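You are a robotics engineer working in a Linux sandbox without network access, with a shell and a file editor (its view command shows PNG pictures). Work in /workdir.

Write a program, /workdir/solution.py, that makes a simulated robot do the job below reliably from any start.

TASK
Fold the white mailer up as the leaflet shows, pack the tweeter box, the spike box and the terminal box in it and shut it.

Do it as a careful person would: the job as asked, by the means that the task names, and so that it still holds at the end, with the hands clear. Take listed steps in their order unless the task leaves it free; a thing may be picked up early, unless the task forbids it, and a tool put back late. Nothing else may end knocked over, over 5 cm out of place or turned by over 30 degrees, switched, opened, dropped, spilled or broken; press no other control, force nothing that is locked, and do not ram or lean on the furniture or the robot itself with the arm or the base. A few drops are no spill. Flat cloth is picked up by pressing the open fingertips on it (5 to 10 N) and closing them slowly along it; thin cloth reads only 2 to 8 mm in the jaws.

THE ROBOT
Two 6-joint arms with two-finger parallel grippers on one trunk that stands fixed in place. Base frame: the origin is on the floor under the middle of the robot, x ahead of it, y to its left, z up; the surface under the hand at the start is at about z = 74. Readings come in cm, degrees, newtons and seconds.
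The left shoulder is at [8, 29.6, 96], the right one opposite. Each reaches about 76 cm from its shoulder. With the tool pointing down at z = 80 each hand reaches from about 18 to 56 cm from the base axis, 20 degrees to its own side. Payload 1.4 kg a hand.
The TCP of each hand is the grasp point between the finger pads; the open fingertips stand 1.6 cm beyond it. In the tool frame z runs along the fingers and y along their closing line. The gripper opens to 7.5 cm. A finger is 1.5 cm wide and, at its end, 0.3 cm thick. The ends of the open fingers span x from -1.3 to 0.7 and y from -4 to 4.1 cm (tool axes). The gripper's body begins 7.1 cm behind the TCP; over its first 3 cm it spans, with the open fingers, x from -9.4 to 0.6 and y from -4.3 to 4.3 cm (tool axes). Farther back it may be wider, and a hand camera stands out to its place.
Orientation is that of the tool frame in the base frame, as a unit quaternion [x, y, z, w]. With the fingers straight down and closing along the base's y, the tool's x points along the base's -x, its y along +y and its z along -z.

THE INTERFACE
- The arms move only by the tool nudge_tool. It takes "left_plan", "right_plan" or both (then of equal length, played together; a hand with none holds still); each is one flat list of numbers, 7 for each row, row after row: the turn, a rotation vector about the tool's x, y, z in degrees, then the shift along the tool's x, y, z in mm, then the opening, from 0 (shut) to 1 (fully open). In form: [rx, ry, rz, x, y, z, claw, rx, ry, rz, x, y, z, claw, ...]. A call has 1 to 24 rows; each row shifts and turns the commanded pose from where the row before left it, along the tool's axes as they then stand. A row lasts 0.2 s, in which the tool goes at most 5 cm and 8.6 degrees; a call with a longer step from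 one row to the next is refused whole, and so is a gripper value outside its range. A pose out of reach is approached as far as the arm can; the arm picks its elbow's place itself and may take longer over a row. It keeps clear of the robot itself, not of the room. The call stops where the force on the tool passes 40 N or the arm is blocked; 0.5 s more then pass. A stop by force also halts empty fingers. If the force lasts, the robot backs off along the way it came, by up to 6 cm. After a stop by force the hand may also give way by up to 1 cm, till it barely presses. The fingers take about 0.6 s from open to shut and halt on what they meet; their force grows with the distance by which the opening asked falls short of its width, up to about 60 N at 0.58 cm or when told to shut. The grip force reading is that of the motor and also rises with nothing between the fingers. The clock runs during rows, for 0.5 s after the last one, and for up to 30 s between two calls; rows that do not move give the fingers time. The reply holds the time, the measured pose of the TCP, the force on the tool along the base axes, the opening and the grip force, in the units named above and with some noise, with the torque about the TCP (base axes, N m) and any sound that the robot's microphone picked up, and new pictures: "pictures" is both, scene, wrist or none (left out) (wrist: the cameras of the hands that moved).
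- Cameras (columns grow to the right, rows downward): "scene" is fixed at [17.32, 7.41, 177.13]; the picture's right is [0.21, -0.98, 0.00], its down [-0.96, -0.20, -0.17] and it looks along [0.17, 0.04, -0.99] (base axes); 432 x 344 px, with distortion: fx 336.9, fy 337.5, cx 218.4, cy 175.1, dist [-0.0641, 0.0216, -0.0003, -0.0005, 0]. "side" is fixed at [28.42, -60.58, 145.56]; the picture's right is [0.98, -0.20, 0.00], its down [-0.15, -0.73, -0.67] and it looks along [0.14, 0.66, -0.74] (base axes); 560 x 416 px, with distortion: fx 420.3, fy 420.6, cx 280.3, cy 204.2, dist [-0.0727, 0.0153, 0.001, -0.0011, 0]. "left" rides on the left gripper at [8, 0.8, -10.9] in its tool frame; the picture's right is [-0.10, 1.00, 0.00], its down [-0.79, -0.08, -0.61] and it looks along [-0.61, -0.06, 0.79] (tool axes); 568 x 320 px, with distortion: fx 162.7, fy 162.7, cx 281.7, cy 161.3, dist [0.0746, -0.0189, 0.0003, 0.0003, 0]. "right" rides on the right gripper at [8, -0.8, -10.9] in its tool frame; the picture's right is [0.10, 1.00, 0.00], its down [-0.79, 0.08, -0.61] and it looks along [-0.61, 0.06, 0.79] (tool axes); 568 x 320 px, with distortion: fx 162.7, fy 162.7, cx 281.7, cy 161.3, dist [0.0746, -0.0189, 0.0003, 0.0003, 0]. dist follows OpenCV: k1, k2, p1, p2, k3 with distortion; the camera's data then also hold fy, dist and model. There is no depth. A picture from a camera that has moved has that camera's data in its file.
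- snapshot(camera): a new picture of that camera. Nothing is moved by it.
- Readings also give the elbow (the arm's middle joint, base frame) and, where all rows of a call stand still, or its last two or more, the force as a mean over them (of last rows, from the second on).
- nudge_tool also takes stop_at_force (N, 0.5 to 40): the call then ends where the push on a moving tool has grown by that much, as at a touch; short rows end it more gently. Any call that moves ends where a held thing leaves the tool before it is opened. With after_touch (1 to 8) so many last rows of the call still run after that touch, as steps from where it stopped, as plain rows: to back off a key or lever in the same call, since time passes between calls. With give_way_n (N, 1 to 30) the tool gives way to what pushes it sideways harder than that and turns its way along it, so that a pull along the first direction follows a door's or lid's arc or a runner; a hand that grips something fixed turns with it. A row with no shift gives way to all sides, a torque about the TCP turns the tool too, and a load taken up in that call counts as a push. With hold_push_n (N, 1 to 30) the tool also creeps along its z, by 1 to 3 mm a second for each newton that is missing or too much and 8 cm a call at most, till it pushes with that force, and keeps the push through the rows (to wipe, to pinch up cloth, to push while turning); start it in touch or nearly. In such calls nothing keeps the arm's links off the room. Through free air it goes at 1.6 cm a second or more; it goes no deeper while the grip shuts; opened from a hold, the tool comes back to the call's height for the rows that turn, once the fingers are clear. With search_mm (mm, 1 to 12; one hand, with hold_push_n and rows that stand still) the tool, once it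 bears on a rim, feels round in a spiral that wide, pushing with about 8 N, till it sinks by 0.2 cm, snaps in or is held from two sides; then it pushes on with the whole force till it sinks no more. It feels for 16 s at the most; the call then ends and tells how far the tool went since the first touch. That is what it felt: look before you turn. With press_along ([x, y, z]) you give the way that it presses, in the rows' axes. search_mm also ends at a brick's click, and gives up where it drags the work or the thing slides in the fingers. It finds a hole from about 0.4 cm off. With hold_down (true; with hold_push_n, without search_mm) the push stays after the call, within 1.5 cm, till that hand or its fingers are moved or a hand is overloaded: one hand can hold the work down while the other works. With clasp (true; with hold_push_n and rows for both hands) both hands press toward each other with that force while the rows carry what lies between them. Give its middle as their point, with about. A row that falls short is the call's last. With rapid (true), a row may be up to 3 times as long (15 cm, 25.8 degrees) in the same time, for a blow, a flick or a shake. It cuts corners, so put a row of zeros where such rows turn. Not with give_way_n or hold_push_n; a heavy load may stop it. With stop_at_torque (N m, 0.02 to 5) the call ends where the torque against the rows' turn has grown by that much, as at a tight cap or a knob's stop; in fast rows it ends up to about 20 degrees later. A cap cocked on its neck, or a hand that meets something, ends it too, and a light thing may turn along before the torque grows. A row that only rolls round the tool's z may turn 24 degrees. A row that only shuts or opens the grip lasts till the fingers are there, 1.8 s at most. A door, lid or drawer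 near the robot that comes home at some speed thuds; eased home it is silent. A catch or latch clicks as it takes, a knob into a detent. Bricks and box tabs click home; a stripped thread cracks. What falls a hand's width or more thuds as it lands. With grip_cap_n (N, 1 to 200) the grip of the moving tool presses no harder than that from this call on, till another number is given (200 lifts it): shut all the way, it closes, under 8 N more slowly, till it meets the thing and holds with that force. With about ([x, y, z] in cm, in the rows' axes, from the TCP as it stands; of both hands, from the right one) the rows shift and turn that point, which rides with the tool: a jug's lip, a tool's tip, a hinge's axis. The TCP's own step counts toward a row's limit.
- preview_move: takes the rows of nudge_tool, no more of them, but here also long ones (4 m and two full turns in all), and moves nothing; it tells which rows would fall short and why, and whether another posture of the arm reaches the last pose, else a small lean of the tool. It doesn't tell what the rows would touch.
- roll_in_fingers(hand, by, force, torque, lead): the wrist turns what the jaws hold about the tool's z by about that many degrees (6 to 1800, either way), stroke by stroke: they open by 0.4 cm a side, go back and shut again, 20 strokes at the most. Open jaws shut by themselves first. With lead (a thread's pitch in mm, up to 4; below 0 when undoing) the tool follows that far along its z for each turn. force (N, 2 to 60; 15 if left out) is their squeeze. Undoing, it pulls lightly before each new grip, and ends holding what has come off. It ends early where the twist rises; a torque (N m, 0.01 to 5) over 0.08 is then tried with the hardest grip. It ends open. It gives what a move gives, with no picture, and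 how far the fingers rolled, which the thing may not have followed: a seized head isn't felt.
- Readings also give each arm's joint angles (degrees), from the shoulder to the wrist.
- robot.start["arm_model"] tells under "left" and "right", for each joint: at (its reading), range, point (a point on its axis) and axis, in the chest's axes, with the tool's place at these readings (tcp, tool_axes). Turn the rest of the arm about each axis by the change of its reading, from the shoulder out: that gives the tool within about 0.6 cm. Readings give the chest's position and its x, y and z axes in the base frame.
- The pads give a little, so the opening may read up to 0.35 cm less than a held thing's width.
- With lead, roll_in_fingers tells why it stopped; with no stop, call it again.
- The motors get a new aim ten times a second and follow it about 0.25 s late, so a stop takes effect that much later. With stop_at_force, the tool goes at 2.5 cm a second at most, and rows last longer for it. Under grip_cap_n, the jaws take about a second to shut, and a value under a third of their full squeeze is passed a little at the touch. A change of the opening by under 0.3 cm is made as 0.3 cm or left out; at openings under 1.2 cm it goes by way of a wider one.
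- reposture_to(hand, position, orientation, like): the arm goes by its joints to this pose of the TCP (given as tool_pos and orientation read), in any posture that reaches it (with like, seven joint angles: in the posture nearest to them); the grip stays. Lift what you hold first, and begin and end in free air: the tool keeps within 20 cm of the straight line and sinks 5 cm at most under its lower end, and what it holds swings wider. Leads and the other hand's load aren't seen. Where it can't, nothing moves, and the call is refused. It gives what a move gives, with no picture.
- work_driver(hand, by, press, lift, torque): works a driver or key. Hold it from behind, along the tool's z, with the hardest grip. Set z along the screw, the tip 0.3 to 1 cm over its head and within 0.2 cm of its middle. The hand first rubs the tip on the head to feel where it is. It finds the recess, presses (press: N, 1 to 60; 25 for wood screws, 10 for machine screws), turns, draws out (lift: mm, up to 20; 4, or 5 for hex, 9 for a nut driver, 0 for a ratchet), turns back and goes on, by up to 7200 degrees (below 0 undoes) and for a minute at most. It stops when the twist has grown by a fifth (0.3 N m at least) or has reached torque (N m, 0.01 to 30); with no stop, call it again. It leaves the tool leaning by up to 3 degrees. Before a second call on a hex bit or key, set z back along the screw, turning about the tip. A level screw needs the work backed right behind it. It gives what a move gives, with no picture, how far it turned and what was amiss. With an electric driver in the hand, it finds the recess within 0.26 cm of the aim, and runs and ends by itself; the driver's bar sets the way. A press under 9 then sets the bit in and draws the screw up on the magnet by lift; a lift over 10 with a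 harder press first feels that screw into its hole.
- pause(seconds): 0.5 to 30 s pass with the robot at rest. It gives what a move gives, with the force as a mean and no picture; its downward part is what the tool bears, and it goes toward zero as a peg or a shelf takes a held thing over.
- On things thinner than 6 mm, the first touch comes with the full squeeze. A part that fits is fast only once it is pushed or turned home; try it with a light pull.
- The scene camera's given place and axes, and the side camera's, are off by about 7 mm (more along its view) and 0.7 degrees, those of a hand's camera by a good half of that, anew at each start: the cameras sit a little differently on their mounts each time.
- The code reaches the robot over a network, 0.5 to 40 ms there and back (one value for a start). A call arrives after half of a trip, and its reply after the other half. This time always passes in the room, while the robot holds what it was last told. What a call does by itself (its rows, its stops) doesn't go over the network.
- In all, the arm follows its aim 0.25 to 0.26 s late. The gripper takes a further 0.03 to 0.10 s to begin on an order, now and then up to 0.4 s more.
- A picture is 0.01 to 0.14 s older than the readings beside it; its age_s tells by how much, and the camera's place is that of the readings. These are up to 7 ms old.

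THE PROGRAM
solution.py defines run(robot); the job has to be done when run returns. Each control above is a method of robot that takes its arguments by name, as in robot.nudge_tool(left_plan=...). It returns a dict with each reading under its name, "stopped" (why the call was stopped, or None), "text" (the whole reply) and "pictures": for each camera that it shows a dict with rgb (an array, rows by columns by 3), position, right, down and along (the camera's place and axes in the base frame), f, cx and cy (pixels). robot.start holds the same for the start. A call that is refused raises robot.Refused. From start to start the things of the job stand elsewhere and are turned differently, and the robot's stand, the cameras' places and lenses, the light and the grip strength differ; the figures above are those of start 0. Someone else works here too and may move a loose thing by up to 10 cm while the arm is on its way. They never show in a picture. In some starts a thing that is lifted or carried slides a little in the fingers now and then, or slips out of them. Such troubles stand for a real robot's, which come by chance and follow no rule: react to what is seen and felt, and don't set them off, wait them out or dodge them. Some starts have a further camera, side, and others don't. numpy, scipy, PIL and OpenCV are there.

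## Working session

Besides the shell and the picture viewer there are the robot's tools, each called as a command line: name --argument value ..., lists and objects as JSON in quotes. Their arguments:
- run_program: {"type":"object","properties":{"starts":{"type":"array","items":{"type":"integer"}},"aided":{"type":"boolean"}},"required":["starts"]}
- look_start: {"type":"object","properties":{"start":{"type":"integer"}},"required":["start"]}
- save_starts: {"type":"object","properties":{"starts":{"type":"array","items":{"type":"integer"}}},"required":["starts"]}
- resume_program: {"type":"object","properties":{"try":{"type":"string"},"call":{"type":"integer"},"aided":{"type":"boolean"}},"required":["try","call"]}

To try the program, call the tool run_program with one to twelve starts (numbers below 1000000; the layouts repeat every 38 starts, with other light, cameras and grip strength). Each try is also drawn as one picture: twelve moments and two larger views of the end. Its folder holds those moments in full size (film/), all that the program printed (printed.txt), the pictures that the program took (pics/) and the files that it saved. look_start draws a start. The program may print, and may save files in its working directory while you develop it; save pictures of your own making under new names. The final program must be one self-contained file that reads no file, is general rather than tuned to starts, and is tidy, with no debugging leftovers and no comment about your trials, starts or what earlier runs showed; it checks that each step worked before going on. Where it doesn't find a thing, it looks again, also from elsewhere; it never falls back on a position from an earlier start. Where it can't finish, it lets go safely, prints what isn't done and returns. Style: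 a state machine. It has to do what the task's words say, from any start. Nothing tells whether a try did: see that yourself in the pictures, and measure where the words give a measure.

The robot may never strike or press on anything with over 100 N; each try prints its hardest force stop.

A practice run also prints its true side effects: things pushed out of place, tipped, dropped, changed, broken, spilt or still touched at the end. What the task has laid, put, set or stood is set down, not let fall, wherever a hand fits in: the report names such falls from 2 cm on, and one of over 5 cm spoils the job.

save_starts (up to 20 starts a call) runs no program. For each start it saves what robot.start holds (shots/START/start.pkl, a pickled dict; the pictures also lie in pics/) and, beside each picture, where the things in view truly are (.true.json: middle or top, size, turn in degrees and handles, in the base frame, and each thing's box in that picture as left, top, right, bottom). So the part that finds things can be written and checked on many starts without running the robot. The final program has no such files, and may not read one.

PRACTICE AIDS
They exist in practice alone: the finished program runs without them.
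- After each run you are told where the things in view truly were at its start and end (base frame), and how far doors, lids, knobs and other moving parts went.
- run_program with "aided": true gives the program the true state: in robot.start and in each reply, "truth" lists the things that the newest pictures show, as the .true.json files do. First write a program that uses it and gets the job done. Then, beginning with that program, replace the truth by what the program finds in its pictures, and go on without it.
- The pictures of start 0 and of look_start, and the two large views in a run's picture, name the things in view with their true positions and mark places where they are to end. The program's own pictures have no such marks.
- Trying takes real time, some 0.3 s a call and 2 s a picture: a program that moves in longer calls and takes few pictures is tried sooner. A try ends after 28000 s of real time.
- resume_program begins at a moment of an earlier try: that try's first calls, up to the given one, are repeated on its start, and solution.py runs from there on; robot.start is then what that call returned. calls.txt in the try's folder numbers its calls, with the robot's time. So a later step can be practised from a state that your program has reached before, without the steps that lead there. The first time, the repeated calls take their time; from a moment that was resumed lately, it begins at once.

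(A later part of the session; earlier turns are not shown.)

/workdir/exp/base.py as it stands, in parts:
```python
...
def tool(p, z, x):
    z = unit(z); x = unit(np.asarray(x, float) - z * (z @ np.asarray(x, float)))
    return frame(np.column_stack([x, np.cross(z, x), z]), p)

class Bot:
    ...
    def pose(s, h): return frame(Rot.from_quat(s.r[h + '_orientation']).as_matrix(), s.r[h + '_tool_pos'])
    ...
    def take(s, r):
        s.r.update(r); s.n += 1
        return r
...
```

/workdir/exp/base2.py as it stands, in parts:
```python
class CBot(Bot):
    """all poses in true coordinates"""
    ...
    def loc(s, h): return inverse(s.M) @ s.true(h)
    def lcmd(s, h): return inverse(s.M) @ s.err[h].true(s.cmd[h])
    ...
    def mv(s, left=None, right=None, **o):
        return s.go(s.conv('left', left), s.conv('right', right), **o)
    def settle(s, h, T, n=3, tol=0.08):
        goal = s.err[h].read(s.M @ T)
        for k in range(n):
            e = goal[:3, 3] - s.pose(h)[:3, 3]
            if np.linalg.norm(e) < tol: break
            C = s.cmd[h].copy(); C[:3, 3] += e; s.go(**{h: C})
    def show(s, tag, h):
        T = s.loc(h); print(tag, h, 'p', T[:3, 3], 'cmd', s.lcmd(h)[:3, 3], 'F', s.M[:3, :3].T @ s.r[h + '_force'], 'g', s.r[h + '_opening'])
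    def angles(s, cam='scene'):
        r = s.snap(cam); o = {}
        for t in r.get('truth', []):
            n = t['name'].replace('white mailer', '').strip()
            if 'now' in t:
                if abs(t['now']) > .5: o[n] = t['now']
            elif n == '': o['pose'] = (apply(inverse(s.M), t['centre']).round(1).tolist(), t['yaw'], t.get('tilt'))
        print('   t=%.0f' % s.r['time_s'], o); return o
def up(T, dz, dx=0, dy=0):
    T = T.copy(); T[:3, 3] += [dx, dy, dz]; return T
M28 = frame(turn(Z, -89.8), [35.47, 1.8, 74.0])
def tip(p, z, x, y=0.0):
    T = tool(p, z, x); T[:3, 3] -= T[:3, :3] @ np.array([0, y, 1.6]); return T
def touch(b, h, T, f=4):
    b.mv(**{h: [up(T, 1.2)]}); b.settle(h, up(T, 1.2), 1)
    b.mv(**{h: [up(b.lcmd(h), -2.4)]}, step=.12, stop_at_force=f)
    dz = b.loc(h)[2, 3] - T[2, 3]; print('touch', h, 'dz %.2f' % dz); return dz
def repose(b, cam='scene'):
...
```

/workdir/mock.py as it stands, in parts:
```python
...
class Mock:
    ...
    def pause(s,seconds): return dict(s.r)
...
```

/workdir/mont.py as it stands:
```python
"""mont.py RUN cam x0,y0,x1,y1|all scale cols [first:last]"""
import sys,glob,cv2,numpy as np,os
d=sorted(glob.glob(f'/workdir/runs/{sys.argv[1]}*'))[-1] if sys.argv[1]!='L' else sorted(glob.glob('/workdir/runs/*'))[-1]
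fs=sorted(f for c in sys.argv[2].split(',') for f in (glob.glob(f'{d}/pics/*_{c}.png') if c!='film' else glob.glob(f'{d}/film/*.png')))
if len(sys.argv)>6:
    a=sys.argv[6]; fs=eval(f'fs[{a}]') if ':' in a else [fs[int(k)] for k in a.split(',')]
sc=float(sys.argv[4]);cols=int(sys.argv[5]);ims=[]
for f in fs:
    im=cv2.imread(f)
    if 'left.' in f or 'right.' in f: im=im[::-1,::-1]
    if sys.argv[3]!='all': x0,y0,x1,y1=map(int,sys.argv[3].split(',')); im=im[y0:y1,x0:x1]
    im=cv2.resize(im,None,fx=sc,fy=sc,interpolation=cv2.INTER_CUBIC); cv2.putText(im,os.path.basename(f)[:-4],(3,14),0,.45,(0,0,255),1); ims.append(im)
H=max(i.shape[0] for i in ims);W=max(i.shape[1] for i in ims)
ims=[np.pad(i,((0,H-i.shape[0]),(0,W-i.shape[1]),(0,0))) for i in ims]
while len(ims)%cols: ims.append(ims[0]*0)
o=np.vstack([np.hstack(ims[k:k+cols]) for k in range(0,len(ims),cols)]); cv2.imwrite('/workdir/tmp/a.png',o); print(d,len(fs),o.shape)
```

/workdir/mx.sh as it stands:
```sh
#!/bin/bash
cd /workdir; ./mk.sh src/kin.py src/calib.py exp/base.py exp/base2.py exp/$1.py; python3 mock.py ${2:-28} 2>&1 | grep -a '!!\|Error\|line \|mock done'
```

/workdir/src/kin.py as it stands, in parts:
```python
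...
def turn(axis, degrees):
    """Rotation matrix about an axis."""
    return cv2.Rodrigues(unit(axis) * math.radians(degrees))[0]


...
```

run_program --starts '[28]' --aided true

```text
start 28: the program ran to its end; ended at 30 s after 26 calls; force stops 0; side effects: mailer is still touched; picture: runs/010_start28/film.png
truly, at the start (base frame, cm): white mailer middle [35.5, 1.8, 74.1], turned -90.0 degrees; tweeter box middle [50.2, 34.7, 74.9], turned 11.0 degrees; white mailer inside top [35.9, 1.8, 74.3], turned -90.0 degrees; spike box middle [58.6, -23.6, 74.8], turned 80.0 degrees; terminal box middle [41.7, -29.9, 74.8], turned 43.0 degrees; white mailer left outer wall middle [35.4, 15.8, 74.1], turned to -0.0 degrees (shut 90.0, open 0.0); white mailer left front ear middle [26.0, 14.4, 74.1], turned to -0.0 degrees (shut 90.0, open 0.0); white mailer left wall top middle [35.4, 19.8, 74.1], turned to 0.0 degrees (shut 90.0, open 0.0); red lead middle [36.4, -63.0, 74.3]; white mailer front wall middle [25.9, 1.8, 74.1], turned to -0.0 degrees (shut 90.0, open 0.0); white mailer left back ear middle [44.8, 14.5, 74.1], turned to 0.0 degrees (shut 90.0, open 0.0); white mailer left inner wall middle [35.4, 23.7, 74.1], turned to 0.0 degrees (shut 90.0, open 0.0); white mailer back wall middle [45.0, 1.8, 74.1], turned to -0.0 degrees (shut 90.0, open 0.0); red plug middle [48.8, -60.6, 74.7], turned -90.0 degrees; red plug middle [48.8, -65.4, 74.7], turned -90.0 degrees; white mailer right front ear middle [26.1, -10.9, 74.1], turned to -0.0 degrees (shut 90.0, open 0.0)
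truly, at the end (base frame, cm): white mailer middle [37.6, 1.1, 74.2], turned -89.0 degrees; tweeter box middle [50.2, 34.7, 74.9], turned 11.0 degrees; white mailer inside top [38.0, 1.1, 74.3], turned -89.0 degrees; spike box middle [58.6, -23.6, 74.8], turned 80.0 degrees; terminal box middle [41.7, -29.9, 74.8], turned 43.0 degrees; white mailer front wall middle [28.1, 0.9, 74.2], turned to -0.0 degrees (shut 90.0, open 0.0); white mailer back wall middle [47.2, 1.2, 74.1], turned to 0.0 degrees (shut 90.0, open 0.0); white mailer left outer wall middle [37.4, 15.1, 74.2], turned to 0.0 degrees (shut 90.0, open 0.0); white mailer left back ear middle [46.8, 13.9, 74.2], turned to 0.0 degrees (shut 90.0, open 0.0); white mailer right front ear middle [28.4, -11.7, 74.2], turned to 0.0 degrees (shut 90.0, open 0.0); white mailer left front ear middle [28.0, 13.6, 74.2], turned to 0.0 degrees (shut 90.0, open 0.0); white mailer right outer wall middle [37.9, -12.9, 74.2], turned to -0.0 degrees (shut 90.0, open 0.0); white mailer right back ear middle [47.3, -11.4, 74.2], turned to 0.0 degrees (shut 90.0, open 0.0); white mailer lid middle [56.6, 1.4, 74.2], turned to 0.0 degrees (shut 90.0, open 0.0); white mailer left wall top middle [37.3, 19.1, 74.2], turned to 0.0 degrees (shut 90.0, open 0.0); white mailer right wall top middle [38.0, -16.9, 74.2], turned to 0.0 degrees (shut 90.0, open 0.0)
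truly, parts that move: white mailer left outer wall turns from 90 (shut) to 0 (open) degrees: -0 at the start, -0 to -0 on the way, 0 at the end; white mailer left front ear turns from 90 (shut) to 0 (open) degrees: -0 at the start, -0 to -0 on the way, 0 at the end; white mailer left wall top turns from 90 (shut) to 0 (open) degrees: 0 at the start, 0 to 0 on the way, 0 at the end; white mailer front wall turns from 90 (shut) to 0 (open) degrees: -0 at the start, -0 to -0 on the way, -0 at the end; white mailer left back ear turns from 90 (shut) to 0 (open) degrees: 0 at the start, 0 to 0 on the way, 0 at the end; white mailer left inner wall turns from 90 (shut) to 0 (open) degrees: 0 at the start, 0 to 0 on the way, 0 at the end; white mailer back wall turns from 90 (shut) to 0 (open) degrees: -0 at the start, -0 to -0 on the way, 0 at the end; white mailer right front ear turns from 90 (shut) to 0 (open) degrees: -0 at the start, -0 to -0 on the way, 0 at the end
touch left dz 0.26
press left p [-0.1   4.91  1.67] cmd [-0.65  5.46 -1.33] F [-3.81 -2.99 17.7 ] g 0.0
mailer [37.38  1.26] -89.67193612328478
touch right dz 0.44
touch right p [ -0.01 -14.26   1.95] cmd [ -0.01 -14.26   1.95] F [-0.  -0.3  1.5] g 0.0
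in right p [  0.09 -14.12   1.9 ] cmd [  0.53 -14.2    1.25] F [-0.2  0.1  7.3] g 0.0
in right p [  0.18 -13.95   1.89] cmd [  0.53 -13.     1.25] F [-0.22 -2.8   2.5 ] g 0.0
in right p [  0.19 -13.81   1.89] cmd [  0.53 -12.3    1.25] F [-0.02 -3.7   4.1 ] g 0.0
in right p [  0.21 -13.66   1.87] cmd [  0.53 -11.7    1.25] F [ 1.96 -6.31  6.6 ] g 0.0
   t=23 {'pose': ([0.1, 0.0, 0.1], -90.0, 0)}
arc right p [  0.81 -12.17   2.31] cmd [  0.53 -11.61   2.96] F [-1.1   0.21 -0.3 ] g 0.0
   t=24 {'pose': ([0.2, 0.2, 0.2], -89.0, 0)}
arc right p [  0.83 -11.86   3.22] cmd [  0.53 -11.35   3.93] F [ 0.9  -0.31 -0.8 ] g 0.0
   t=26 {'pose': ([0.2, 0.2, 0.2], -89.0, 0)}
arc right p [  0.9  -11.59   3.66] cmd [  0.53 -10.92   4.85] F [ 0.1 -0.3  0.1] g 0.0
   t=27 {'pose': ([0.2, 0.2, 0.2], -89.0, 0)}
  >> right hand out of reach, approached as far as the arm can: row 1 (row 1: the arm would meet the other arm; short by 0.3 cm and 0.0 degrees)
arc right p [  0.9  -11.58   3.67] cmd [ 0.53 -9.    5.51] F [-0.2  0.  -1.8] g 0.0
   t=28 {'pose': ([0.2, 0.2, 0.2], -89.0, 0)}
   t=30 {'pose': ([0.2, 0.2, 0.2], -89.0, 0)}
```

```bash
cd /workdir; python3 mont.py L right 224,120,344,220 2.5 4 1:
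```

```text
/workdir/runs/010_start28 8 (500, 1200, 3)
```

View /workdir/tmp/a.png

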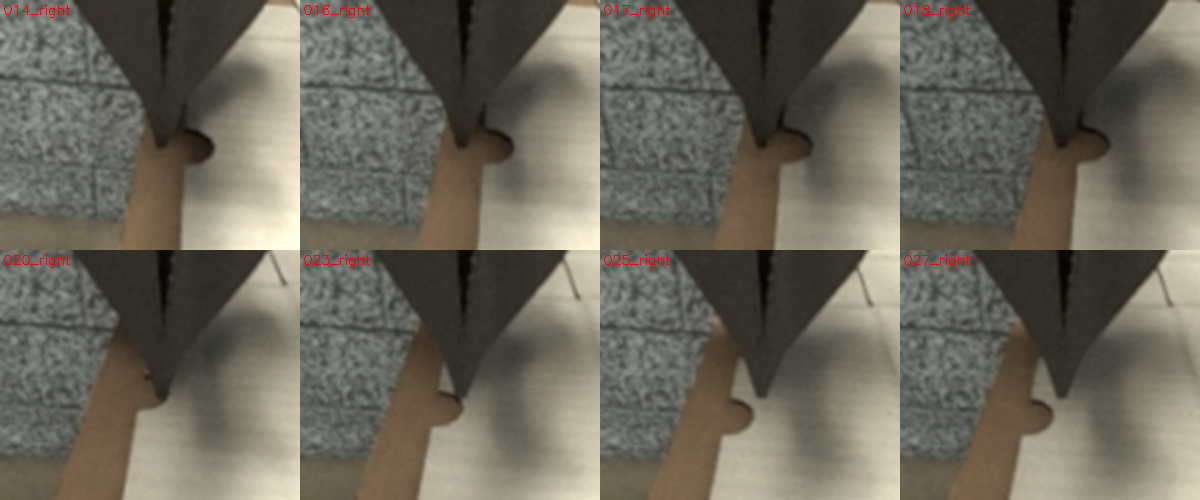

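```bash
cd /workdir; cat > exp/e3.py <<'E'
def run(robot):
    b = CBot(robot, 28, M28)
    H = tip([2.5, 4, .28], [.65, 0, -1], -X)
    P = lambda y, z: tip([3.5, y, z], [-.35, .0, -1], X)
    b.mv(left=[(up(H, 8), 0)], right=[(up(P(-14, 8), 0, 8), 0)], step=4)
    touch(b, 'left', H)
    b.mv(left=up(b.lcmd('left'), -1))
    b.mv(left=up(b.lcmd("left"), 0, 0, 4), step=.5)
    b.mv(left=up(b.lcmd('left'), -2.3, 0, -.6)); b.show('press', 'left')
    repose(b)
    dz = touch(b, 'right', P(-14.2, 0)); b.show('touch', 'right')
    for y in (-13.0, -12.3, -11.7):
        b.mv(right=P(y, dz - .2), pics='wrist', step=.3); b.show('in', 'right')
    b.angles('side')
    for a in (10, 20, 30):
        r = 5.8; b.mv(right=P(-5.9 - r * math.cos(math.radians(a)), dz + r * math.sin(math.radians(a))), step=.3, pics='wrist'); b.show('arc', 'right'); b.angles('side')
    b.mv(right=P(-9., 4), step=.4, pics='wrist'); b.show('arc', 'right'); b.angles('side')
    b.mv(right=P(-13.5, 2), step=.6); b.angles('side')
E
./mx.sh e3
```

```text
mock done 16 calls 28.400000000000006
```

run_program --starts '[28]' --aided true

```text
start 28: the program ran to its end; ended at 29 s after 25 calls; force stops 0; side effects: mailer is still touched; picture: runs/011_start28/film.png
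truly, at the start (base frame, cm): white mailer middle [35.5, 1.8, 74.1], turned -90.0 degrees; tweeter box middle [50.2, 34.7, 74.9], turned 11.0 degrees; white mailer inside top [35.9, 1.8, 74.3], turned -90.0 degrees; spike box middle [58.6, -23.6, 74.8], turned 80.0 degrees; terminal box middle [41.7, -29.9, 74.8], turned 43.0 degrees; white mailer left outer wall middle [35.4, 15.8, 74.1], turned to -0.0 degrees (shut 90.0, open 0.0); white mailer left front ear middle [26.0, 14.4, 74.1], turned to -0.0 degrees (shut 90.0, open 0.0); white mailer left wall top middle [35.4, 19.8, 74.1], turned to 0.0 degrees (shut 90.0, open 0.0); red lead middle [36.4, -63.0, 74.3]; white mailer front wall middle [25.9, 1.8, 74.1], turned to -0.0 degrees (shut 90.0, open 0.0); white mailer left back ear middle [44.8, 14.5, 74.1], turned to 0.0 degrees (shut 90.0, open 0.0); white mailer left inner wall middle [35.4, 23.7, 74.1], turned to 0.0 degrees (shut 90.0, open 0.0); white mailer back wall middle [45.0, 1.8, 74.1], turned to -0.0 degrees (shut 90.0, open 0.0); red plug middle [48.8, -60.6, 74.7], turned -90.0 degrees; red plug middle [48.8, -65.4, 74.7], turned -90.0 degrees; white mailer right front ear middle [26.1, -10.9, 74.1], turned to -0.0 degrees (shut 90.0, open 0.0)
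truly, at the end (base frame, cm): white mailer middle [38.6, 0.8, 74.1], turned -88.0 degrees; tweeter box middle [50.2, 34.7, 74.9], turned 11.0 degrees; white mailer inside top [39.0, 0.9, 74.3], turned -88.0 degrees; spike box middle [58.6, -23.6, 74.8], turned 80.0 degrees; terminal box middle [41.7, -29.9, 74.8], turned 43.0 degrees; white mailer back wall middle [48.2, 1.2, 74.1], turned to 0.0 degrees (shut 90.0, open 0.0); white mailer front wall middle [29.1, 0.5, 74.1], turned to -0.0 degrees (shut 90.0, open 0.0); white mailer right front ear middle [29.6, -12.1, 74.2], turned to 0.0 degrees (shut 90.0, open 0.0); white mailer right back ear middle [48.4, -11.5, 74.2], turned to 0.0 degrees (shut 90.0, open 0.0); white mailer right outer wall middle [39.1, -13.1, 74.1], turned to 0.0 degrees (shut 90.0, open 0.0); white mailer lid middle [57.5, 1.5, 74.1], turned to -0.0 degrees (shut 90.0, open 0.0); white mailer left back ear middle [47.6, 13.8, 74.2], turned to 0.0 degrees (shut 90.0, open 0.0); white mailer left outer wall middle [38.1, 14.8, 74.1], turned to 0.0 degrees (shut 90.0, open 0.0); white mailer right wall top middle [39.2, -17.1, 74.1], turned to 0.0 degrees (shut 90.0, open 0.0); white mailer left front ear middle [28.8, 13.2, 74.2], turned to 0.0 degrees (shut 90.0, open 0.0); white mailer right lid wing middle [57.9, -10.4, 74.2], turned to 0.0 degrees (shut 90.0, open 0.0)
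truly, parts that move: white mailer left outer wall turns from 90 (shut) to 0 (open) degrees: -0 at the start, -0 to -0 on the way, 0 at the end; white mailer left front ear turns from 90 (shut) to 0 (open) degrees: -0 at the start, -0 to -0 on the way, 0 at the end; white mailer left wall top turns from 90 (shut) to 0 (open) degrees: 0 at the start, 0 to 0 on the way, 0 at the end; white mailer front wall turns from 90 (shut) to 0 (open) degrees: -0 at the start, -0 to -0 on the way, -0 at the end; white mailer left back ear turns from 90 (shut) to 0 (open) degrees: 0 at the start, 0 to 0 on the way, 0 at the end; white mailer left inner wall turns from 90 (shut) to 0 (open) degrees: 0 at the start, 0 to 0 on the way, 0 at the end; white mailer back wall turns from 90 (shut) to 0 (open) degrees: -0 at the start, -0 to -0 on the way, 0 at the end; white mailer right front ear turns from 90 (shut) to 0 (open) degrees: -0 at the start, -0 to -0 on the way, 0 at the end
touch left dz 0.32
press left p [2.46 7.76 1.67] cmd [ 1.55  7.34 -1.36] F [-4.31 -2.18 11.9 ] g 0.0
mailer [37.4   0.88] -88.92637684125073
touch right dz 0.43
touch right p [  3.56 -14.29   1.94] cmd [  3.56 -14.29   1.94] F [ 0.7  -0.01  0.2 ] g 0.0
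in right p [  3.88 -13.33   1.94] cmd [  4.03 -13.     1.74] F [-0.11 -0.6   0.7 ] g 0.0
in right p [  3.95 -13.18   1.91] cmd [  4.03 -12.3    1.74] F [ 0.46 -2.11  2.2 ] g 0.0
in right p [  4.04 -12.37   1.93] cmd [  4.03 -11.7    1.74] F [ 1.77 -1.53  0.7 ] g 0.0
   t=20 {'pose': ([-0.0, 1.0, 0.2], -88.0, 0)}
arc right p [  4.23 -12.07   2.31] cmd [  4.03 -11.61   2.95] F [-0.5   0.01 -0.9 ] g 0.0
   t=22 {'pose': ([0.1, 1.2, 0.2], -88.0, 0)}
arc right p [  4.21 -11.83   3.3 ] cmd [  4.03 -11.35   3.93] F [ 0.91  0.28 -1.1 ] g 0.0
   t=23 {'pose': ([0.1, 1.2, 0.2], -88.0, 0)}
arc right p [  4.3  -11.29   4.18] cmd [  4.03 -10.92   4.84] F [ 0.19 -0.6  -1.1 ] g 0.0
   t=25 {'pose': ([0.1, 1.2, 0.2], -88.0, 0)}
arc right p [ 4.12 -9.16  5.43] cmd [ 4.03 -9.    5.51] F [ 1.67 -1.63  0.4 ] g 0.0
   t=26 {'pose': ([0.1, 1.2, 0.1], -88.0, 0)}
   t=29 {'pose': ([0.1, 1.2, 0.1], -88.0, 0)}
```

```bash
cd /workdir; python3 mont.py L right 224,120,344,220 2.5 4 1:
```

```text
/workdir/runs/011_start28 7 (500, 1200, 3)
```

View /workdir/tmp/a.png

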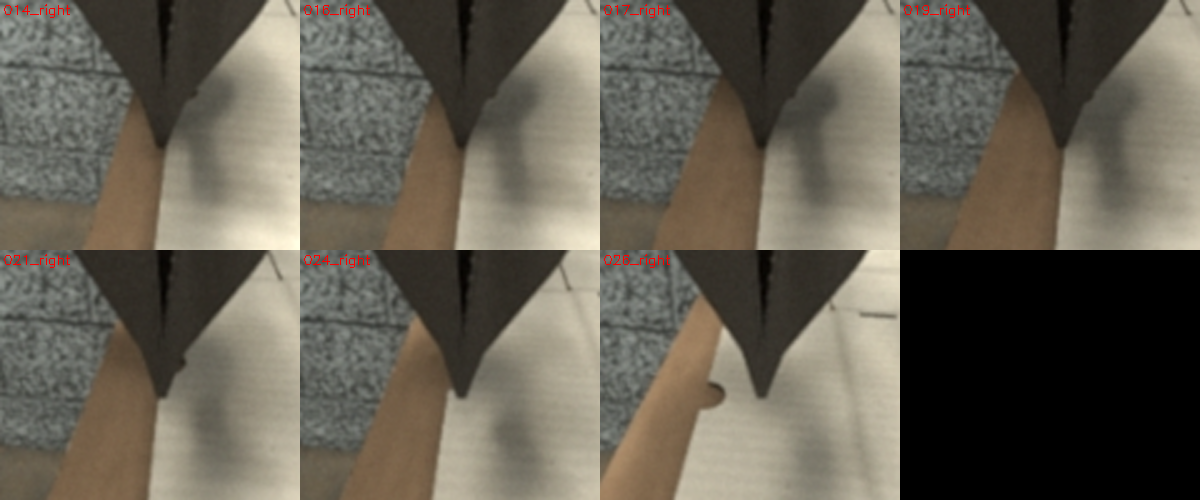

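```bash
cd /workdir; cat >> exp/base2.py <<'E'
def lowtip(p, z, x, g=0.0):
    """tool pose whose lowest fingertip corner is at height p[2] and whose tip centre (of the lower finger if open) is over p"""
    T = tool([0, 0, 0], z, x); R = T[:3, :3]
    y = 0.0 if g == 0 else -np.sign(R[2, 1] + 1e-9) * (3.75 * g + .15)
    t = .3 if g == 0 else .15
    c = R @ np.array([0, y, 1.6]); low = min((R @ np.array([a, y + s * t, 1.6]))[2] for a in (-.8, .7) for s in (-1, 1))
    T[:3, 3] = np.array(p) - [c[0], c[1], low]; return T
E
cat > exp/e4.py <<'E'
def run(robot):
    b = CBot(robot, 28, M28)
    H = tip([6, 0, .28], [.65, 0, -1], -X)
    b.mv(left=[(up(H, 8), 0)], right=[(tip([27, 0, 8], -Z, -Y), 0)], step=4)
    touch(b, 'left', H)
    b.mv(left=up(b.lcmd('left'), -2.5)); b.show('press', 'left')
    H0 = b.lcmd('left')
    for tilt, g in ((0, 0), (25, 0), (40, .7)):
        repose(b)
        H0 = b.lcmd('left')
        P = lambda x, z: lowtip([x, 0, z], turn(Y, tilt) @ -Z, -Y, g)
        b.mv(right=(P(26.5, 4), g))
        dz = touch(b, 'right', P(26.5, 0)); b.show('touch', 'right')
        b.mv(right=P(25.2, dz - .2), step=.3); b.show('in', 'right')
        b.mv(right=P(23.2, dz - .2), left=up(H0, 0, 1.5), step=.3); b.show('in', 'right'); b.show('in', 'left')
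        for z in (.7, 1.4, 2.5):
            b.mv(right=P(23.0, dz + z), step=.2, pics='wrist'); b.show('up', 'right'); 
            print('    ', {t['name'][13:]: t['now'] for t in b.r['truth'] if abs(t.get('now', 0)) > .3})
        b.mv(right=P(27, 2.5), left=H0, step=1)
        o = b.angles()
        if len(o) > 1: break
E
./mx.sh e4
```

```text
mock done 31 calls 50.900000000000006
```

run_program --starts '[28]' --aided true

```text
start 28: the program ran to its end; ended at 55 s after 41 calls; force stops 0; side effects: mailer right side is still touched; picture: runs/012_start28/film.png
truly, at the start (base frame, cm): white mailer middle [35.5, 1.8, 74.1], turned -90.0 degrees; tweeter box middle [50.2, 34.7, 74.9], turned 11.0 degrees; white mailer inside top [35.9, 1.8, 74.3], turned -90.0 degrees; spike box middle [58.6, -23.6, 74.8], turned 80.0 degrees; terminal box middle [41.7, -29.9, 74.8], turned 43.0 degrees; white mailer left outer wall middle [35.4, 15.8, 74.1], turned to -0.0 degrees (shut 90.0, open 0.0); white mailer left front ear middle [26.0, 14.4, 74.1], turned to -0.0 degrees (shut 90.0, open 0.0); white mailer left wall top middle [35.4, 19.8, 74.1], turned to 0.0 degrees (shut 90.0, open 0.0); red lead middle [36.4, -63.0, 74.3]; white mailer front wall middle [25.9, 1.8, 74.1], turned to -0.0 degrees (shut 90.0, open 0.0); white mailer left back ear middle [44.8, 14.5, 74.1], turned to 0.0 degrees (shut 90.0, open 0.0); white mailer left inner wall middle [35.4, 23.7, 74.1], turned to 0.0 degrees (shut 90.0, open 0.0); white mailer back wall middle [45.0, 1.8, 74.1], turned to -0.0 degrees (shut 90.0, open 0.0); red plug middle [48.8, -60.6, 74.7], turned -90.0 degrees; red plug middle [48.8, -65.4, 74.7], turned -90.0 degrees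; white mailer right front ear middle [26.1, -10.9, 74.1], turned to -0.0 degrees (shut 90.0, open 0.0)
truly, at the end (base frame, cm): white mailer middle [36.5, 7.1, 74.1], turned -95.0 degrees; tweeter box middle [50.2, 34.7, 74.9], turned 11.0 degrees; white mailer inside top [36.9, 7.1, 74.3], turned -95.0 degrees; spike box middle [58.6, -23.6, 74.8], turned 80.0 degrees; terminal box middle [41.7, -29.9, 74.8], turned 43.0 degrees; white mailer right outer wall middle [35.3, -6.8, 74.1], turned to -0.0 degrees (shut 90.0, open 0.0); white mailer right wall top middle [35.0, -10.8, 74.1], turned to 0.0 degrees (shut 90.0, open 0.0); white mailer right inner wall middle [34.7, -14.7, 74.2], turned to -0.0 degrees (shut 90.0, open 0.0); white mailer right back ear middle [44.8, -6.2, 74.2], turned to 0.0 degrees (shut 90.0, open 0.0); white mailer right front ear middle [26.0, -4.7, 74.2], turned to 0.0 degrees (shut 90.0, open 0.0); white mailer back wall middle [46.0, 6.3, 74.1], turned to -0.0 degrees (shut 90.0, open 0.0); white mailer front wall middle [27.0, 7.9, 74.2], turned to 0.1 degrees (shut 90.0, open 0.0); white mailer right lid wing middle [54.3, -6.3, 74.2], turned to 0.0 degrees (shut 90.0, open 0.0); white mailer lid middle [55.4, 5.6, 74.2], turned to 0.0 degrees (shut 90.0, open 0.0); white mailer left outer wall middle [37.6, 21.1, 74.2], turned to 0.0 degrees (shut 90.0, open 0.0); white mailer left back ear middle [46.9, 19.0, 74.2], turned to 0.1 degrees (shut 90.0, open 0.0)
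truly, parts that move: white mailer left outer wall turns from 90 (shut) to 0 (open) degrees: -0 at the start, -0 to -0 on the way, 0 at the end; white mailer left front ear turns from 90 (shut) to 0 (open) degrees: -0 at the start, -0 to -0 on the way, -0 at the end; white mailer left wall top turns from 90 (shut) to 0 (open) degrees: 0 at the start, 0 to 0 on the way, 0 at the end; white mailer front wall turns from 90 (shut) to 0 (open) degrees: -0 at the start, -0 to 0.1 on the way, 0.1 at the end; white mailer left back ear turns from 90 (shut) to 0 (open) degrees: 0 at the start, 0 to 0.1 on the way, 0.1 at the end; white mailer left inner wall turns from 90 (shut) to 0 (open) degrees: 0 at the start, 0 to 0 on the way, 0 at the end; white mailer back wall turns from 90 (shut) to 0 (open) degrees: -0 at the start, -0 to -0 on the way, -0 at the end; white mailer right front ear turns from 90 (shut) to 0 (open) degrees: -0 at the start, -0 to -0 on the way, 0 at the end
touch left dz 0.30
press left p [5.78 0.46 1.68] cmd [ 5.13  0.05 -0.57] F [-5.81 -2.68 13.4 ] g 0.0
mailer [35.8   1.22] -89.46117774293653
touch right dz 0.29
touch right p [26.67  0.24  1.89] cmd [26.67  0.24  1.89] F [-0.1 -0.5  0.4] g 0.0
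in right p [25.36  0.12  1.89] cmd [25.2  -0.    1.69] F [ 0.59 -1.11  1.5 ] g 0.0
in right p [23.66 -0.04  1.89] cmd [23.2  -0.    1.69] F [ 1.29 -0.81  1.2 ] g 0.0
in left p [6.67 0.16 2.  ] cmd [ 6.05 -0.3  -0.57] F [-1.11 -0.79  0.6 ] g 0.0
up right p [23.49 -0.38  2.16] cmd [23.   -0.    2.59] F [ 1.   -0.11 -1.3 ] g 0.0
     {}
up right p [23.3  -0.32  2.78] cmd [23.   -0.    3.29] F [ 0.41  0.6  -0.2 ] g 0.0
     {}
up right p [23.27 -0.31  3.81] cmd [23.   -0.    4.39] F [ 0.71  1.19 -1.4 ] g 0.0
     {}
   t=24 {'pose': ([-1.9, 0.3, 0.1], -91.0, 0)}
mailer [36.1   3.06] -90.53685870514737
touch right dz 0.22
touch right p [27.17  0.01  1.8 ] cmd [27.17  0.01  1.8 ] F [-0.61  0.59  0.5 ] g 0.0
in right p [26.27  0.03  1.77] cmd [25.88 -0.    1.6 ] F [-0.08 -2.    2.2 ] g 0.0
in right p [24.35  0.43  1.84] cmd [23.88 -0.    1.6 ] F [ 0.61 -0.99 -0.3 ] g 0.0
in left p [9.59 0.28 2.36] cmd [ 7.9  -0.5  -0.57] F [-1.   -0.01 -0.5 ] g 0.0
up right p [24.08 -0.08  1.93] cmd [23.68 -0.    2.5 ] F [ 0.1  0.5 -1. ] g 0.0
     {}
up right p [24.   -0.29  2.53] cmd [23.68 -0.    3.2 ] F [ 0.39  0.7  -0.3 ] g 0.0
     {}
up right p [23.98 -0.43  3.8 ] cmd [23.68 -0.    4.3 ] F [ 0.6   0.51 -0.4 ] g 0.0
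     {}
   t=40 {'pose': ([-1.9, 0.2, 0.2], -92.0, 0)}
mailer [36.28  5.02] -92.48306430933202
touch right dz 0.25
touch right p [25.41 -0.12  3.35] cmd [25.41 -0.12  3.35] F [ 0.  -0.1  0.1] g 5.22
in right p [24.23  0.09  3.35] cmd [24.1  -0.    3.15] F [1.08 0.45 1.5 ] g 5.22
in right p [22.28  0.18  3.33] cmd [22.1  -0.    3.15] F [0.29 0.31 1.2 ] g 5.22
in left p [11.92  0.48  2.33] cmd [ 9.88 -0.38 -0.57] F [-0.96 -1.04  0.3 ] g 0.0
up right p [22.03  0.01  3.63] cmd [21.9  -0.    4.05] F [0.38 0.42 0.  ] g 5.22
     {}
up right p [21.94 -0.07  4.41] cmd [21.9  -0.    4.75] F [ 0.04  1.4  -1.1 ] g 5.22
     {}
up right p [21.99 -0.35  5.43] cmd [21.9  -0.    5.85] F [ 0.23 -0.59 -1.1 ] g 5.22
     {}
   t=55 {'pose': ([-2.1, 0.1, 0.1], -95.0, 0)}
```

```bash
cd /workdir; cat > exp/e5.py <<'E'
def run(robot):
    b = CBot(robot, 28, M28)
    H = tip([-3, 0, .28], [.2, 0, -1], -X)
    b.mv(left=[(up(H, 8), 0)], right=[(tip([27, 0, 8], -Z, -Y), 0)], step=4)
    def both(tag):
        r = b.take(robot.pause(seconds=.5)); print(tag, b.loc('left')[:3, 3], r.get('left_mean force'), r.get('left_force'))
    for d in (1.0, 1.6, 2.2, 3.0):
        touch(b, 'left', H)
        b.mv(left=up(b.lcmd('left'), -d), step=.5); b.show('press %.1f' % d, 'left'); both('pause')
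        b.mv(right=up(b.lcmd('right'), .5)); both('right moved')
        b.mv(left=b.lcmd('left')); both('left still row')
        b.mv(left=up(b.lcmd('left'), -.1)); both('left small row')
        b.cmd['left'] = b.pose('left')
        b.mv(left=up(b.lcmd('left'), 4)); b.cmd['left'] = b.pose('left')
    touch(b, 'left', H)
    b.mv(left=(b.lcmd('left'), 0, 8), hold_push_n=12, hold_down=True); b.show('hold', 'left'); print(b.r['text'][:300]); both('pause')
    b.mv(right=up(b.lcmd('right'), .5)); both('right moved')
    b.mv(left=b.lcmd('left')); both('left still row')
E
./mx.sh e5
```

```text
mock done 34 calls 51.80000000000002
```

run_program --starts '[28]' --aided true

```text
start 28: the program ran to its end; ended at 74 s after 58 calls; force stops 0; side effects: mailer is still touched; picture: runs/013_start28/film.png
truly, at the start (base frame, cm): white mailer middle [35.5, 1.8, 74.1], turned -90.0 degrees; tweeter box middle [50.2, 34.7, 74.9], turned 11.0 degrees; white mailer inside top [35.9, 1.8, 74.3], turned -90.0 degrees; spike box middle [58.6, -23.6, 74.8], turned 80.0 degrees; terminal box middle [41.7, -29.9, 74.8], turned 43.0 degrees; white mailer left outer wall middle [35.4, 15.8, 74.1], turned to -0.0 degrees (shut 90.0, open 0.0); white mailer left front ear middle [26.0, 14.4, 74.1], turned to -0.0 degrees (shut 90.0, open 0.0); white mailer left wall top middle [35.4, 19.8, 74.1], turned to 0.0 degrees (shut 90.0, open 0.0); red lead middle [36.4, -63.0, 74.3]; white mailer front wall middle [25.9, 1.8, 74.1], turned to -0.0 degrees (shut 90.0, open 0.0); white mailer left back ear middle [44.8, 14.5, 74.1], turned to 0.0 degrees (shut 90.0, open 0.0); white mailer left inner wall middle [35.4, 23.7, 74.1], turned to 0.0 degrees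 (shut 90.0, open 0.0); white mailer back wall middle [45.0, 1.8, 74.1], turned to -0.0 degrees (shut 90.0, open 0.0); red plug middle [48.8, -60.6, 74.7], turned -90.0 degrees; red plug middle [48.8, -65.4, 74.7], turned -90.0 degrees; white mailer right front ear middle [26.1, -10.9, 74.1], turned to -0.0 degrees (shut 90.0, open 0.0)
truly, at the end (base frame, cm): white mailer middle [35.5, 1.8, 74.1], turned -90.0 degrees; tweeter box middle [50.2, 34.7, 74.9], turned 11.0 degrees; white mailer inside top [35.9, 1.8, 74.3], turned -90.0 degrees; spike box middle [58.6, -23.6, 74.8], turned 80.0 degrees; terminal box middle [41.7, -29.9, 74.8], turned 43.0 degrees; white mailer back wall middle [45.0, 1.8, 74.1], turned to 0.0 degrees (shut 90.0, open 0.0); white mailer front wall middle [25.9, 1.8, 74.1], turned to 0.0 degrees (shut 90.0, open 0.0); white mailer left outer wall middle [35.4, 15.8, 74.1], turned to 0.0 degrees (shut 90.0, open 0.0); white mailer right inner wall middle [35.5, -20.1, 74.2], turned to -0.0 degrees (shut 90.0, open 0.0); white mailer left back ear middle [44.8, 14.5, 74.2], turned to 0.0 degrees (shut 90.0, open 0.0); white mailer left front ear middle [26.0, 14.4, 74.2], turned to 0.0 degrees (shut 90.0, open 0.0); white mailer right wall top middle [35.5, -16.2, 74.2], turned to -0.0 degrees (shut 90.0, open 0.0); white mailer left wall top middle [35.4, 19.8, 74.2], turned to -0.0 degrees (shut 90.0, open 0.0); white mailer right outer wall middle [35.5, -12.2, 74.1], turned to 0.0 degrees (shut 90.0, open 0.0); white mailer right back ear middle [44.9, -10.8, 74.2], turned to 0.0 degrees (shut 90.0, open 0.0); white mailer right front ear middle [26.1, -10.8, 74.2], turned to 0.0 degrees (shut 90.0, open 0.0)
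truly, parts that move: white mailer left outer wall turns from 90 (shut) to 0 (open) degrees: -0 at the start, -0 to -0 on the way, 0 at the end; white mailer left front ear turns from 90 (shut) to 0 (open) degrees: -0 at the start, -0 to -0 on the way, 0 at the end; white mailer left wall top turns from 90 (shut) to 0 (open) degrees: 0 at the start, 0 to 0 on the way, -0 at the end; white mailer front wall turns from 90 (shut) to 0 (open) degrees: -0 at the start, -0 to -0 on the way, 0 at the end; white mailer left back ear turns from 90 (shut) to 0 (open) degrees: 0 at the start, 0 to 0 on the way, 0 at the end; white mailer left inner wall turns from 90 (shut) to 0 (open) degrees: 0 at the start, 0 to 0 on the way, -0 at the end; white mailer back wall turns from 90 (shut) to 0 (open) degrees: -0 at the start, -0 to -0 on the way, 0 at the end; white mailer right front ear turns from 90 (shut) to 0 (open) degrees: -0 at the start, -0 to -0 on the way, 0 at the end
touch left dz 0.08
press 1.0 left p [-3.31  0.05  1.84] cmd [-3.35  0.05  0.93] F [-0.6 -0.4  3.8] g 0.0
pause [-3.31  0.05  1.84] [-0.54, 1.12, 4.57] [0.0, 1.4, 4.6]
right moved [-3.31  0.05  1.84] [-0.85, 1.13, 5.11] [-0.7, 1.6, 5.4]
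left still row [-3.32  0.05  1.84] [-1.03, 1.19, 5.66] [-1.2, 2.0, 5.1]
left small row [-3.32  0.05  1.83] [-1.19, 1.62, 6.04] [-0.9, 1.9, 7.0]
touch left dz 0.08
press 1.6 left p [-3.11  0.29  1.77] cmd [-3.11  0.32  0.33] F [-2.21 -2.39  8.1 ] g 0.0
pause [-3.11  0.29  1.77] [-1.91, 1.73, 8.42] [-1.5, 2.0, 8.0]
right moved [-3.11  0.29  1.77] [-1.96, 1.76, 8.91] [-1.8, 1.3, 8.4]
left still row [-3.11  0.29  1.77] [-2.11, 1.99, 9.38] [-2.2, 1.0, 9.4]
left small row [-3.11  0.3   1.76] [-2.43, 1.53, 9.93] [-2.3, 2.0, 9.6]
touch left dz 0.09
press 2.2 left p [-2.97  0.42  1.72] cmd [-2.96  0.43 -0.26] F [-2.11 -4.09 12.8 ] g 0.0
pause [-2.93  0.38  1.72] [-2.82, 2.27, 12.03] [-3.0, 3.2, 11.4]
right moved [-2.93  0.38  1.72] [-2.78, 2.44, 12.19] [-2.5, 2.5, 12.6]
left still row [-2.93  0.38  1.72] [-3.03, 2.63, 12.59] [-2.3, 3.2, 12.6]
left small row [-2.94  0.39  1.71] [-3.27, 2.38, 12.77] [-3.9, 2.9, 12.6]
touch left dz 0.03
press 3.0 left p [-2.95  0.53  1.58] cmd [-3.54 -0.29 -2.62] F [-3.71 -4.29 19.5 ] g 0.0
pause [-2.94  0.52  1.59] [-4.96, 3.85, 20.06] [-5.0, 4.1, 19.3]
right moved [-2.94  0.52  1.59] [-5.17, 3.77, 19.7] [-5.0, 3.6, 19.7]
left still row [-2.94  0.52  1.59] [-4.72, 3.69, 20.03] [-5.6, 3.3, 19.5]
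left small row [-2.92  0.52  1.56] [-5.25, 4.28, 21.68] [-5.4, 3.8, 22.1]
touch left dz -0.00
hold left p [-2.8   0.47  1.73] cmd [-2.8   0.47  1.73] F [-3.11 -2.19 10.7 ] g 0.0
time_s: 69.7
left_tool_pos: [35.23, 3.75, 75.99]
left_orientation: [0.688, 0.715, -0.087, 0.092]
left_force: [-2.2, 3.1, 10.7]
left_mean force: [-2.56, 2.42, 9.48]
left_still pressing with: 12
left_torque: [0.08, 0.0, 0.03]
left_opening: 0.0
left_grasp_force: 43.3
left_joint angles: [42.0, 38.9, 0.0
pause [-2.8   0.49  1.72] [-3.41, 2.94, 11.97] [-2.9, 2.1, 12.5]
right moved [-2.79  0.48  1.71] [-2.85, 2.31, 11.88] [-3.3, 3.1, 11.7]
left still row [-2.79  0.48  1.71] [-3.1, 2.66, 12.72] [-2.9, 3.5, 13.6]
```

```bash
cd /workdir; head -14 runs/013*/printed.txt
```

```text
touch left dz 0.08
press 1.0 left p [-3.31  0.05  1.84] cmd [-3.35  0.05  0.93] F [-0.6 -0.4  3.8] g 0.0
pause [-3.31  0.05  1.84] [-0.54, 1.12, 4.57] [0.0, 1.4, 4.6]
right moved [-3.31  0.05  1.84] [-0.85, 1.13, 5.11] [-0.7, 1.6, 5.4]
left still row [-3.32  0.05  1.84] [-1.03, 1.19, 5.66] [-1.2, 2.0, 5.1]
left small row [-3.32  0.05  1.83] [-1.19, 1.62, 6.04] [-0.9, 1.9, 7.0]
touch left dz 0.08
press 1.6 left p [-3.11  0.29  1.77] cmd [-3.11  0.32  0.33] F [-2.21 -2.39  8.1 ] g 0.0
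pause [-3.11  0.29  1.77] [-1.91, 1.73, 8.42] [-1.5, 2.0, 8.0]
right moved [-3.11  0.29  1.77] [-1.96, 1.76, 8.91] [-1.8, 1.3, 8.4]
left still row [-3.11  0.29  1.77] [-2.11, 1.99, 9.38] [-2.2, 1.0, 9.4]
left small row [-3.11  0.3   1.76] [-2.43, 1.53, 9.93] [-2.3, 2.0, 9.6]
touch left dz 0.09
press 2.2 left p [-2.97  0.42  1.72] cmd [-2.96  0.43 -0.26] F [-2.11 -4.09 12.8 ] g 0.0
```

```bash
cd /workdir; cat > exp/e5.py <<'E'
def run(robot):
    b = CBot(robot, 28, M28)
    H = tip([-3, 0, .28], [.2, 0, -1], -X)
    b.mv(left=[(up(H, 8), 0)], right=[(tip([27, 0, 8], -Z, -Y), 0)], step=4)
    for d, mvs in ((1.6, 0), (2.0, 0), (2.6, 0), (2.6, 1), (2.6, 2)):
        b.mv(left=up(H, 1)); b.settle('left', up(H, 1), 1)
        b.mv(left=up(b.lcmd('left'), -d - .9), step=.5); b.show('press %.1f' % d, 'left')
        if mvs == 0:
            b.mv(left=up(b.lcmd('left'), 0, 0, .4)); b.show('  side', 'left')
            b.mv(left=up(b.lcmd('left'), 0, 0, -.4), right=up(b.lcmd('right'), .3)); b.show('  both', 'left')
        if mvs == 1:
            b.mv(left=up(b.lcmd('left'), .3)); b.show('  up .3', 'left')
        if mvs == 2:
            b.mv(left=up(b.lcmd('left'), -.3, 0, 1.5), step=.3); b.show('  down+side', 'left')
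            b.mv(left=[up(b.lcmd('left'), -.1), up(b.lcmd('left'), 0, 0, -1.5)], step=.3); b.show('  down,side', 'left')
        b.mv(left=up(b.lcmd('left'), 4)); b.show('  off', 'left'); b.cmd['left'] = b.pose('left')
E
./mx.sh e5
```

```text
mock done 25 calls 29.699999999999992
```

run_program --starts '[28]' --aided true

```text
start 28: the program ran to its end; ended at 34 s after 30 calls; force stops 0; side effects: none; picture: runs/014_start28/film.png
truly, at the start (base frame, cm): white mailer middle [35.5, 1.8, 74.1], turned -90.0 degrees; tweeter box middle [50.2, 34.7, 74.9], turned 11.0 degrees; white mailer inside top [35.9, 1.8, 74.3], turned -90.0 degrees; spike box middle [58.6, -23.6, 74.8], turned 80.0 degrees; terminal box middle [41.7, -29.9, 74.8], turned 43.0 degrees; white mailer left outer wall middle [35.4, 15.8, 74.1], turned to -0.0 degrees (shut 90.0, open 0.0); white mailer left front ear middle [26.0, 14.4, 74.1], turned to -0.0 degrees (shut 90.0, open 0.0); white mailer left wall top middle [35.4, 19.8, 74.1], turned to 0.0 degrees (shut 90.0, open 0.0); red lead middle [36.4, -63.0, 74.3]; white mailer front wall middle [25.9, 1.8, 74.1], turned to -0.0 degrees (shut 90.0, open 0.0); white mailer left back ear middle [44.8, 14.5, 74.1], turned to 0.0 degrees (shut 90.0, open 0.0); white mailer left inner wall middle [35.4, 23.7, 74.1], turned to 0.0 degrees (shut 90.0, open 0.0); white mailer back wall middle [45.0, 1.8, 74.1], turned to -0.0 degrees (shut 90.0, open 0.0); red plug middle [48.8, -60.6, 74.7], turned -90.0 degrees; red plug middle [48.8, -65.4, 74.7], turned -90.0 degrees; white mailer right front ear middle [26.1, -10.9, 74.1], turned to -0.0 degrees (shut 90.0, open 0.0)
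truly, at the end (base frame, cm): white mailer middle [35.5, 1.8, 74.1], turned -90.0 degrees; tweeter box middle [50.2, 34.7, 74.9], turned 11.0 degrees; white mailer inside top [35.9, 1.8, 74.3], turned -90.0 degrees; spike box middle [58.6, -23.6, 74.8], turned 80.0 degrees; terminal box middle [41.7, -29.9, 74.8], turned 43.0 degrees; white mailer back wall middle [45.0, 1.8, 74.2], turned to 0.0 degrees (shut 90.0, open 0.0); white mailer front wall middle [25.9, 1.8, 74.2], turned to 0.0 degrees (shut 90.0, open 0.0); white mailer left outer wall middle [35.4, 15.8, 74.2], turned to 0.0 degrees (shut 90.0, open 0.0); white mailer right inner wall middle [35.5, -20.1, 74.2], turned to -0.0 degrees (shut 90.0, open 0.0); white mailer left back ear middle [44.8, 14.5, 74.2], turned to 0.0 degrees (shut 90.0, open 0.0); white mailer left front ear middle [26.0, 14.4, 74.2], turned to 0.0 degrees (shut 90.0, open 0.0); white mailer right wall top middle [35.5, -16.2, 74.2], turned to -0.0 degrees (shut 90.0, open 0.0); white mailer left wall top middle [35.4, 19.8, 74.2], turned to -0.0 degrees (shut 90.0, open 0.0); white mailer right outer wall middle [35.5, -12.2, 74.2], turned to 0.0 degrees (shut 90.0, open 0.0); white mailer right back ear middle [44.9, -10.8, 74.2], turned to 0.0 degrees (shut 90.0, open 0.0); white mailer right front ear middle [26.1, -10.9, 74.2], turned to 0.0 degrees (shut 90.0, open 0.0)
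truly, parts that move: white mailer left outer wall turns from 90 (shut) to 0 (open) degrees: -0 at the start, -0 to -0 on the way, 0 at the end; white mailer left front ear turns from 90 (shut) to 0 (open) degrees: -0 at the start, -0 to -0 on the way, 0 at the end; white mailer left wall top turns from 90 (shut) to 0 (open) degrees: 0 at the start, 0 to 0 on the way, -0 at the end; white mailer front wall turns from 90 (shut) to 0 (open) degrees: -0 at the start, -0 to -0 on the way, 0 at the end; white mailer left back ear turns from 90 (shut) to 0 (open) degrees: 0 at the start, 0 to 0 on the way, 0 at the end; white mailer left inner wall turns from 90 (shut) to 0 (open) degrees: 0 at the start, 0 to 0 on the way, -0 at the end; white mailer back wall turns from 90 (shut) to 0 (open) degrees: -0 at the start, -0 to -0 on the way, 0 at the end; white mailer right front ear turns from 90 (shut) to 0 (open) degrees: -0 at the start, -0 to -0 on the way, 0 at the end
press 1.6 left p [-3.42  0.03  1.74] cmd [-3.43 -0.27 -0.24] F [-3.51 -2.09  9.4 ] g 0.0
  side left p [-3.52  0.15  1.73] cmd [-3.43  0.13 -0.24] F [-2.31 -4.09 10.6 ] g 0.0
  both left p [-3.39  0.04  1.75] cmd [-3.43 -0.27 -0.24] F [-0.  -1.2 10.5] g 0.0
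  off left p [-3.78 -0.41  3.29] cmd [-3.43 -0.27  3.76] F [ 0.9  1.3 -0.9] g 0.0
press 2.0 left p [-2.95  0.45  1.75] cmd [-3.28  0.06 -0.54] F [-2.21 -2.89 10.3 ] g 0.0
  side left p [-3.02  0.53  1.75] cmd [-3.28  0.46 -0.54] F [-2.31 -4.09  9.7 ] g 0.0
  both left p [-2.91  0.46  1.74] cmd [-3.28  0.06 -0.54] F [-0.7  0.  10.5] g 0.0
  off left p [-3.27 -0.02  3.33] cmd [-3.28  0.06  3.46] F [-1.3 -0.9 -1.4] g 0.0
press 2.6 left p [-2.95  0.31  1.72] cmd [-3.68 -0.33 -1.09] F [-1.61 -2.59 11.1 ] g 0.0
  side left p [-3.07  0.41  1.7 ] cmd [-3.68  0.07 -1.09] F [-3.32 -4.69 12.6 ] g 0.0
  both left p [-2.93  0.3   1.73] cmd [-3.68 -0.33 -1.09] F [-1.41 -1.7  12.9 ] g 0.0
  off left p [-3.4  -0.13  3.06] cmd [-3.68 -0.33  2.91] F [ 1.4  1.3 -0.1] g 0.0
press 2.6 left p [-3.18  0.16  1.68] cmd [-3.44 -0.11 -1.31] F [-3.81 -2.49 14.5 ] g 0.0
  up .3 left p [-3.16  0.15  1.7 ] cmd [-3.44 -0.11 -1.01] F [-1.91 -2.79 13.  ] g 0.0
  off left p [-3.8  -0.46  2.58] cmd [-3.44 -0.11  2.99] F [ 0.   0.  -0.6] g 0.0
press 2.6 left p [-2.76  0.57  1.75] cmd [-3.55 -0.12 -1.1 ] F [-1.41 -1.7   9.6 ] g 0.0
  down+side left p [-2.89  0.78  1.7 ] cmd [-3.55  1.38 -1.4 ] F [-2.22 -4.89 13.4 ] g 0.0
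  down,side left p [-2.7   0.55  1.73] cmd [-3.55 -0.12 -1.4 ] F [-0.91 -2.1  13.8 ] g 0.0
  off left p [-3.02  0.19  3.18] cmd [-3.55 -0.12  2.6 ] F [ 1.41  1.6  -1.2 ] g 0.0
```

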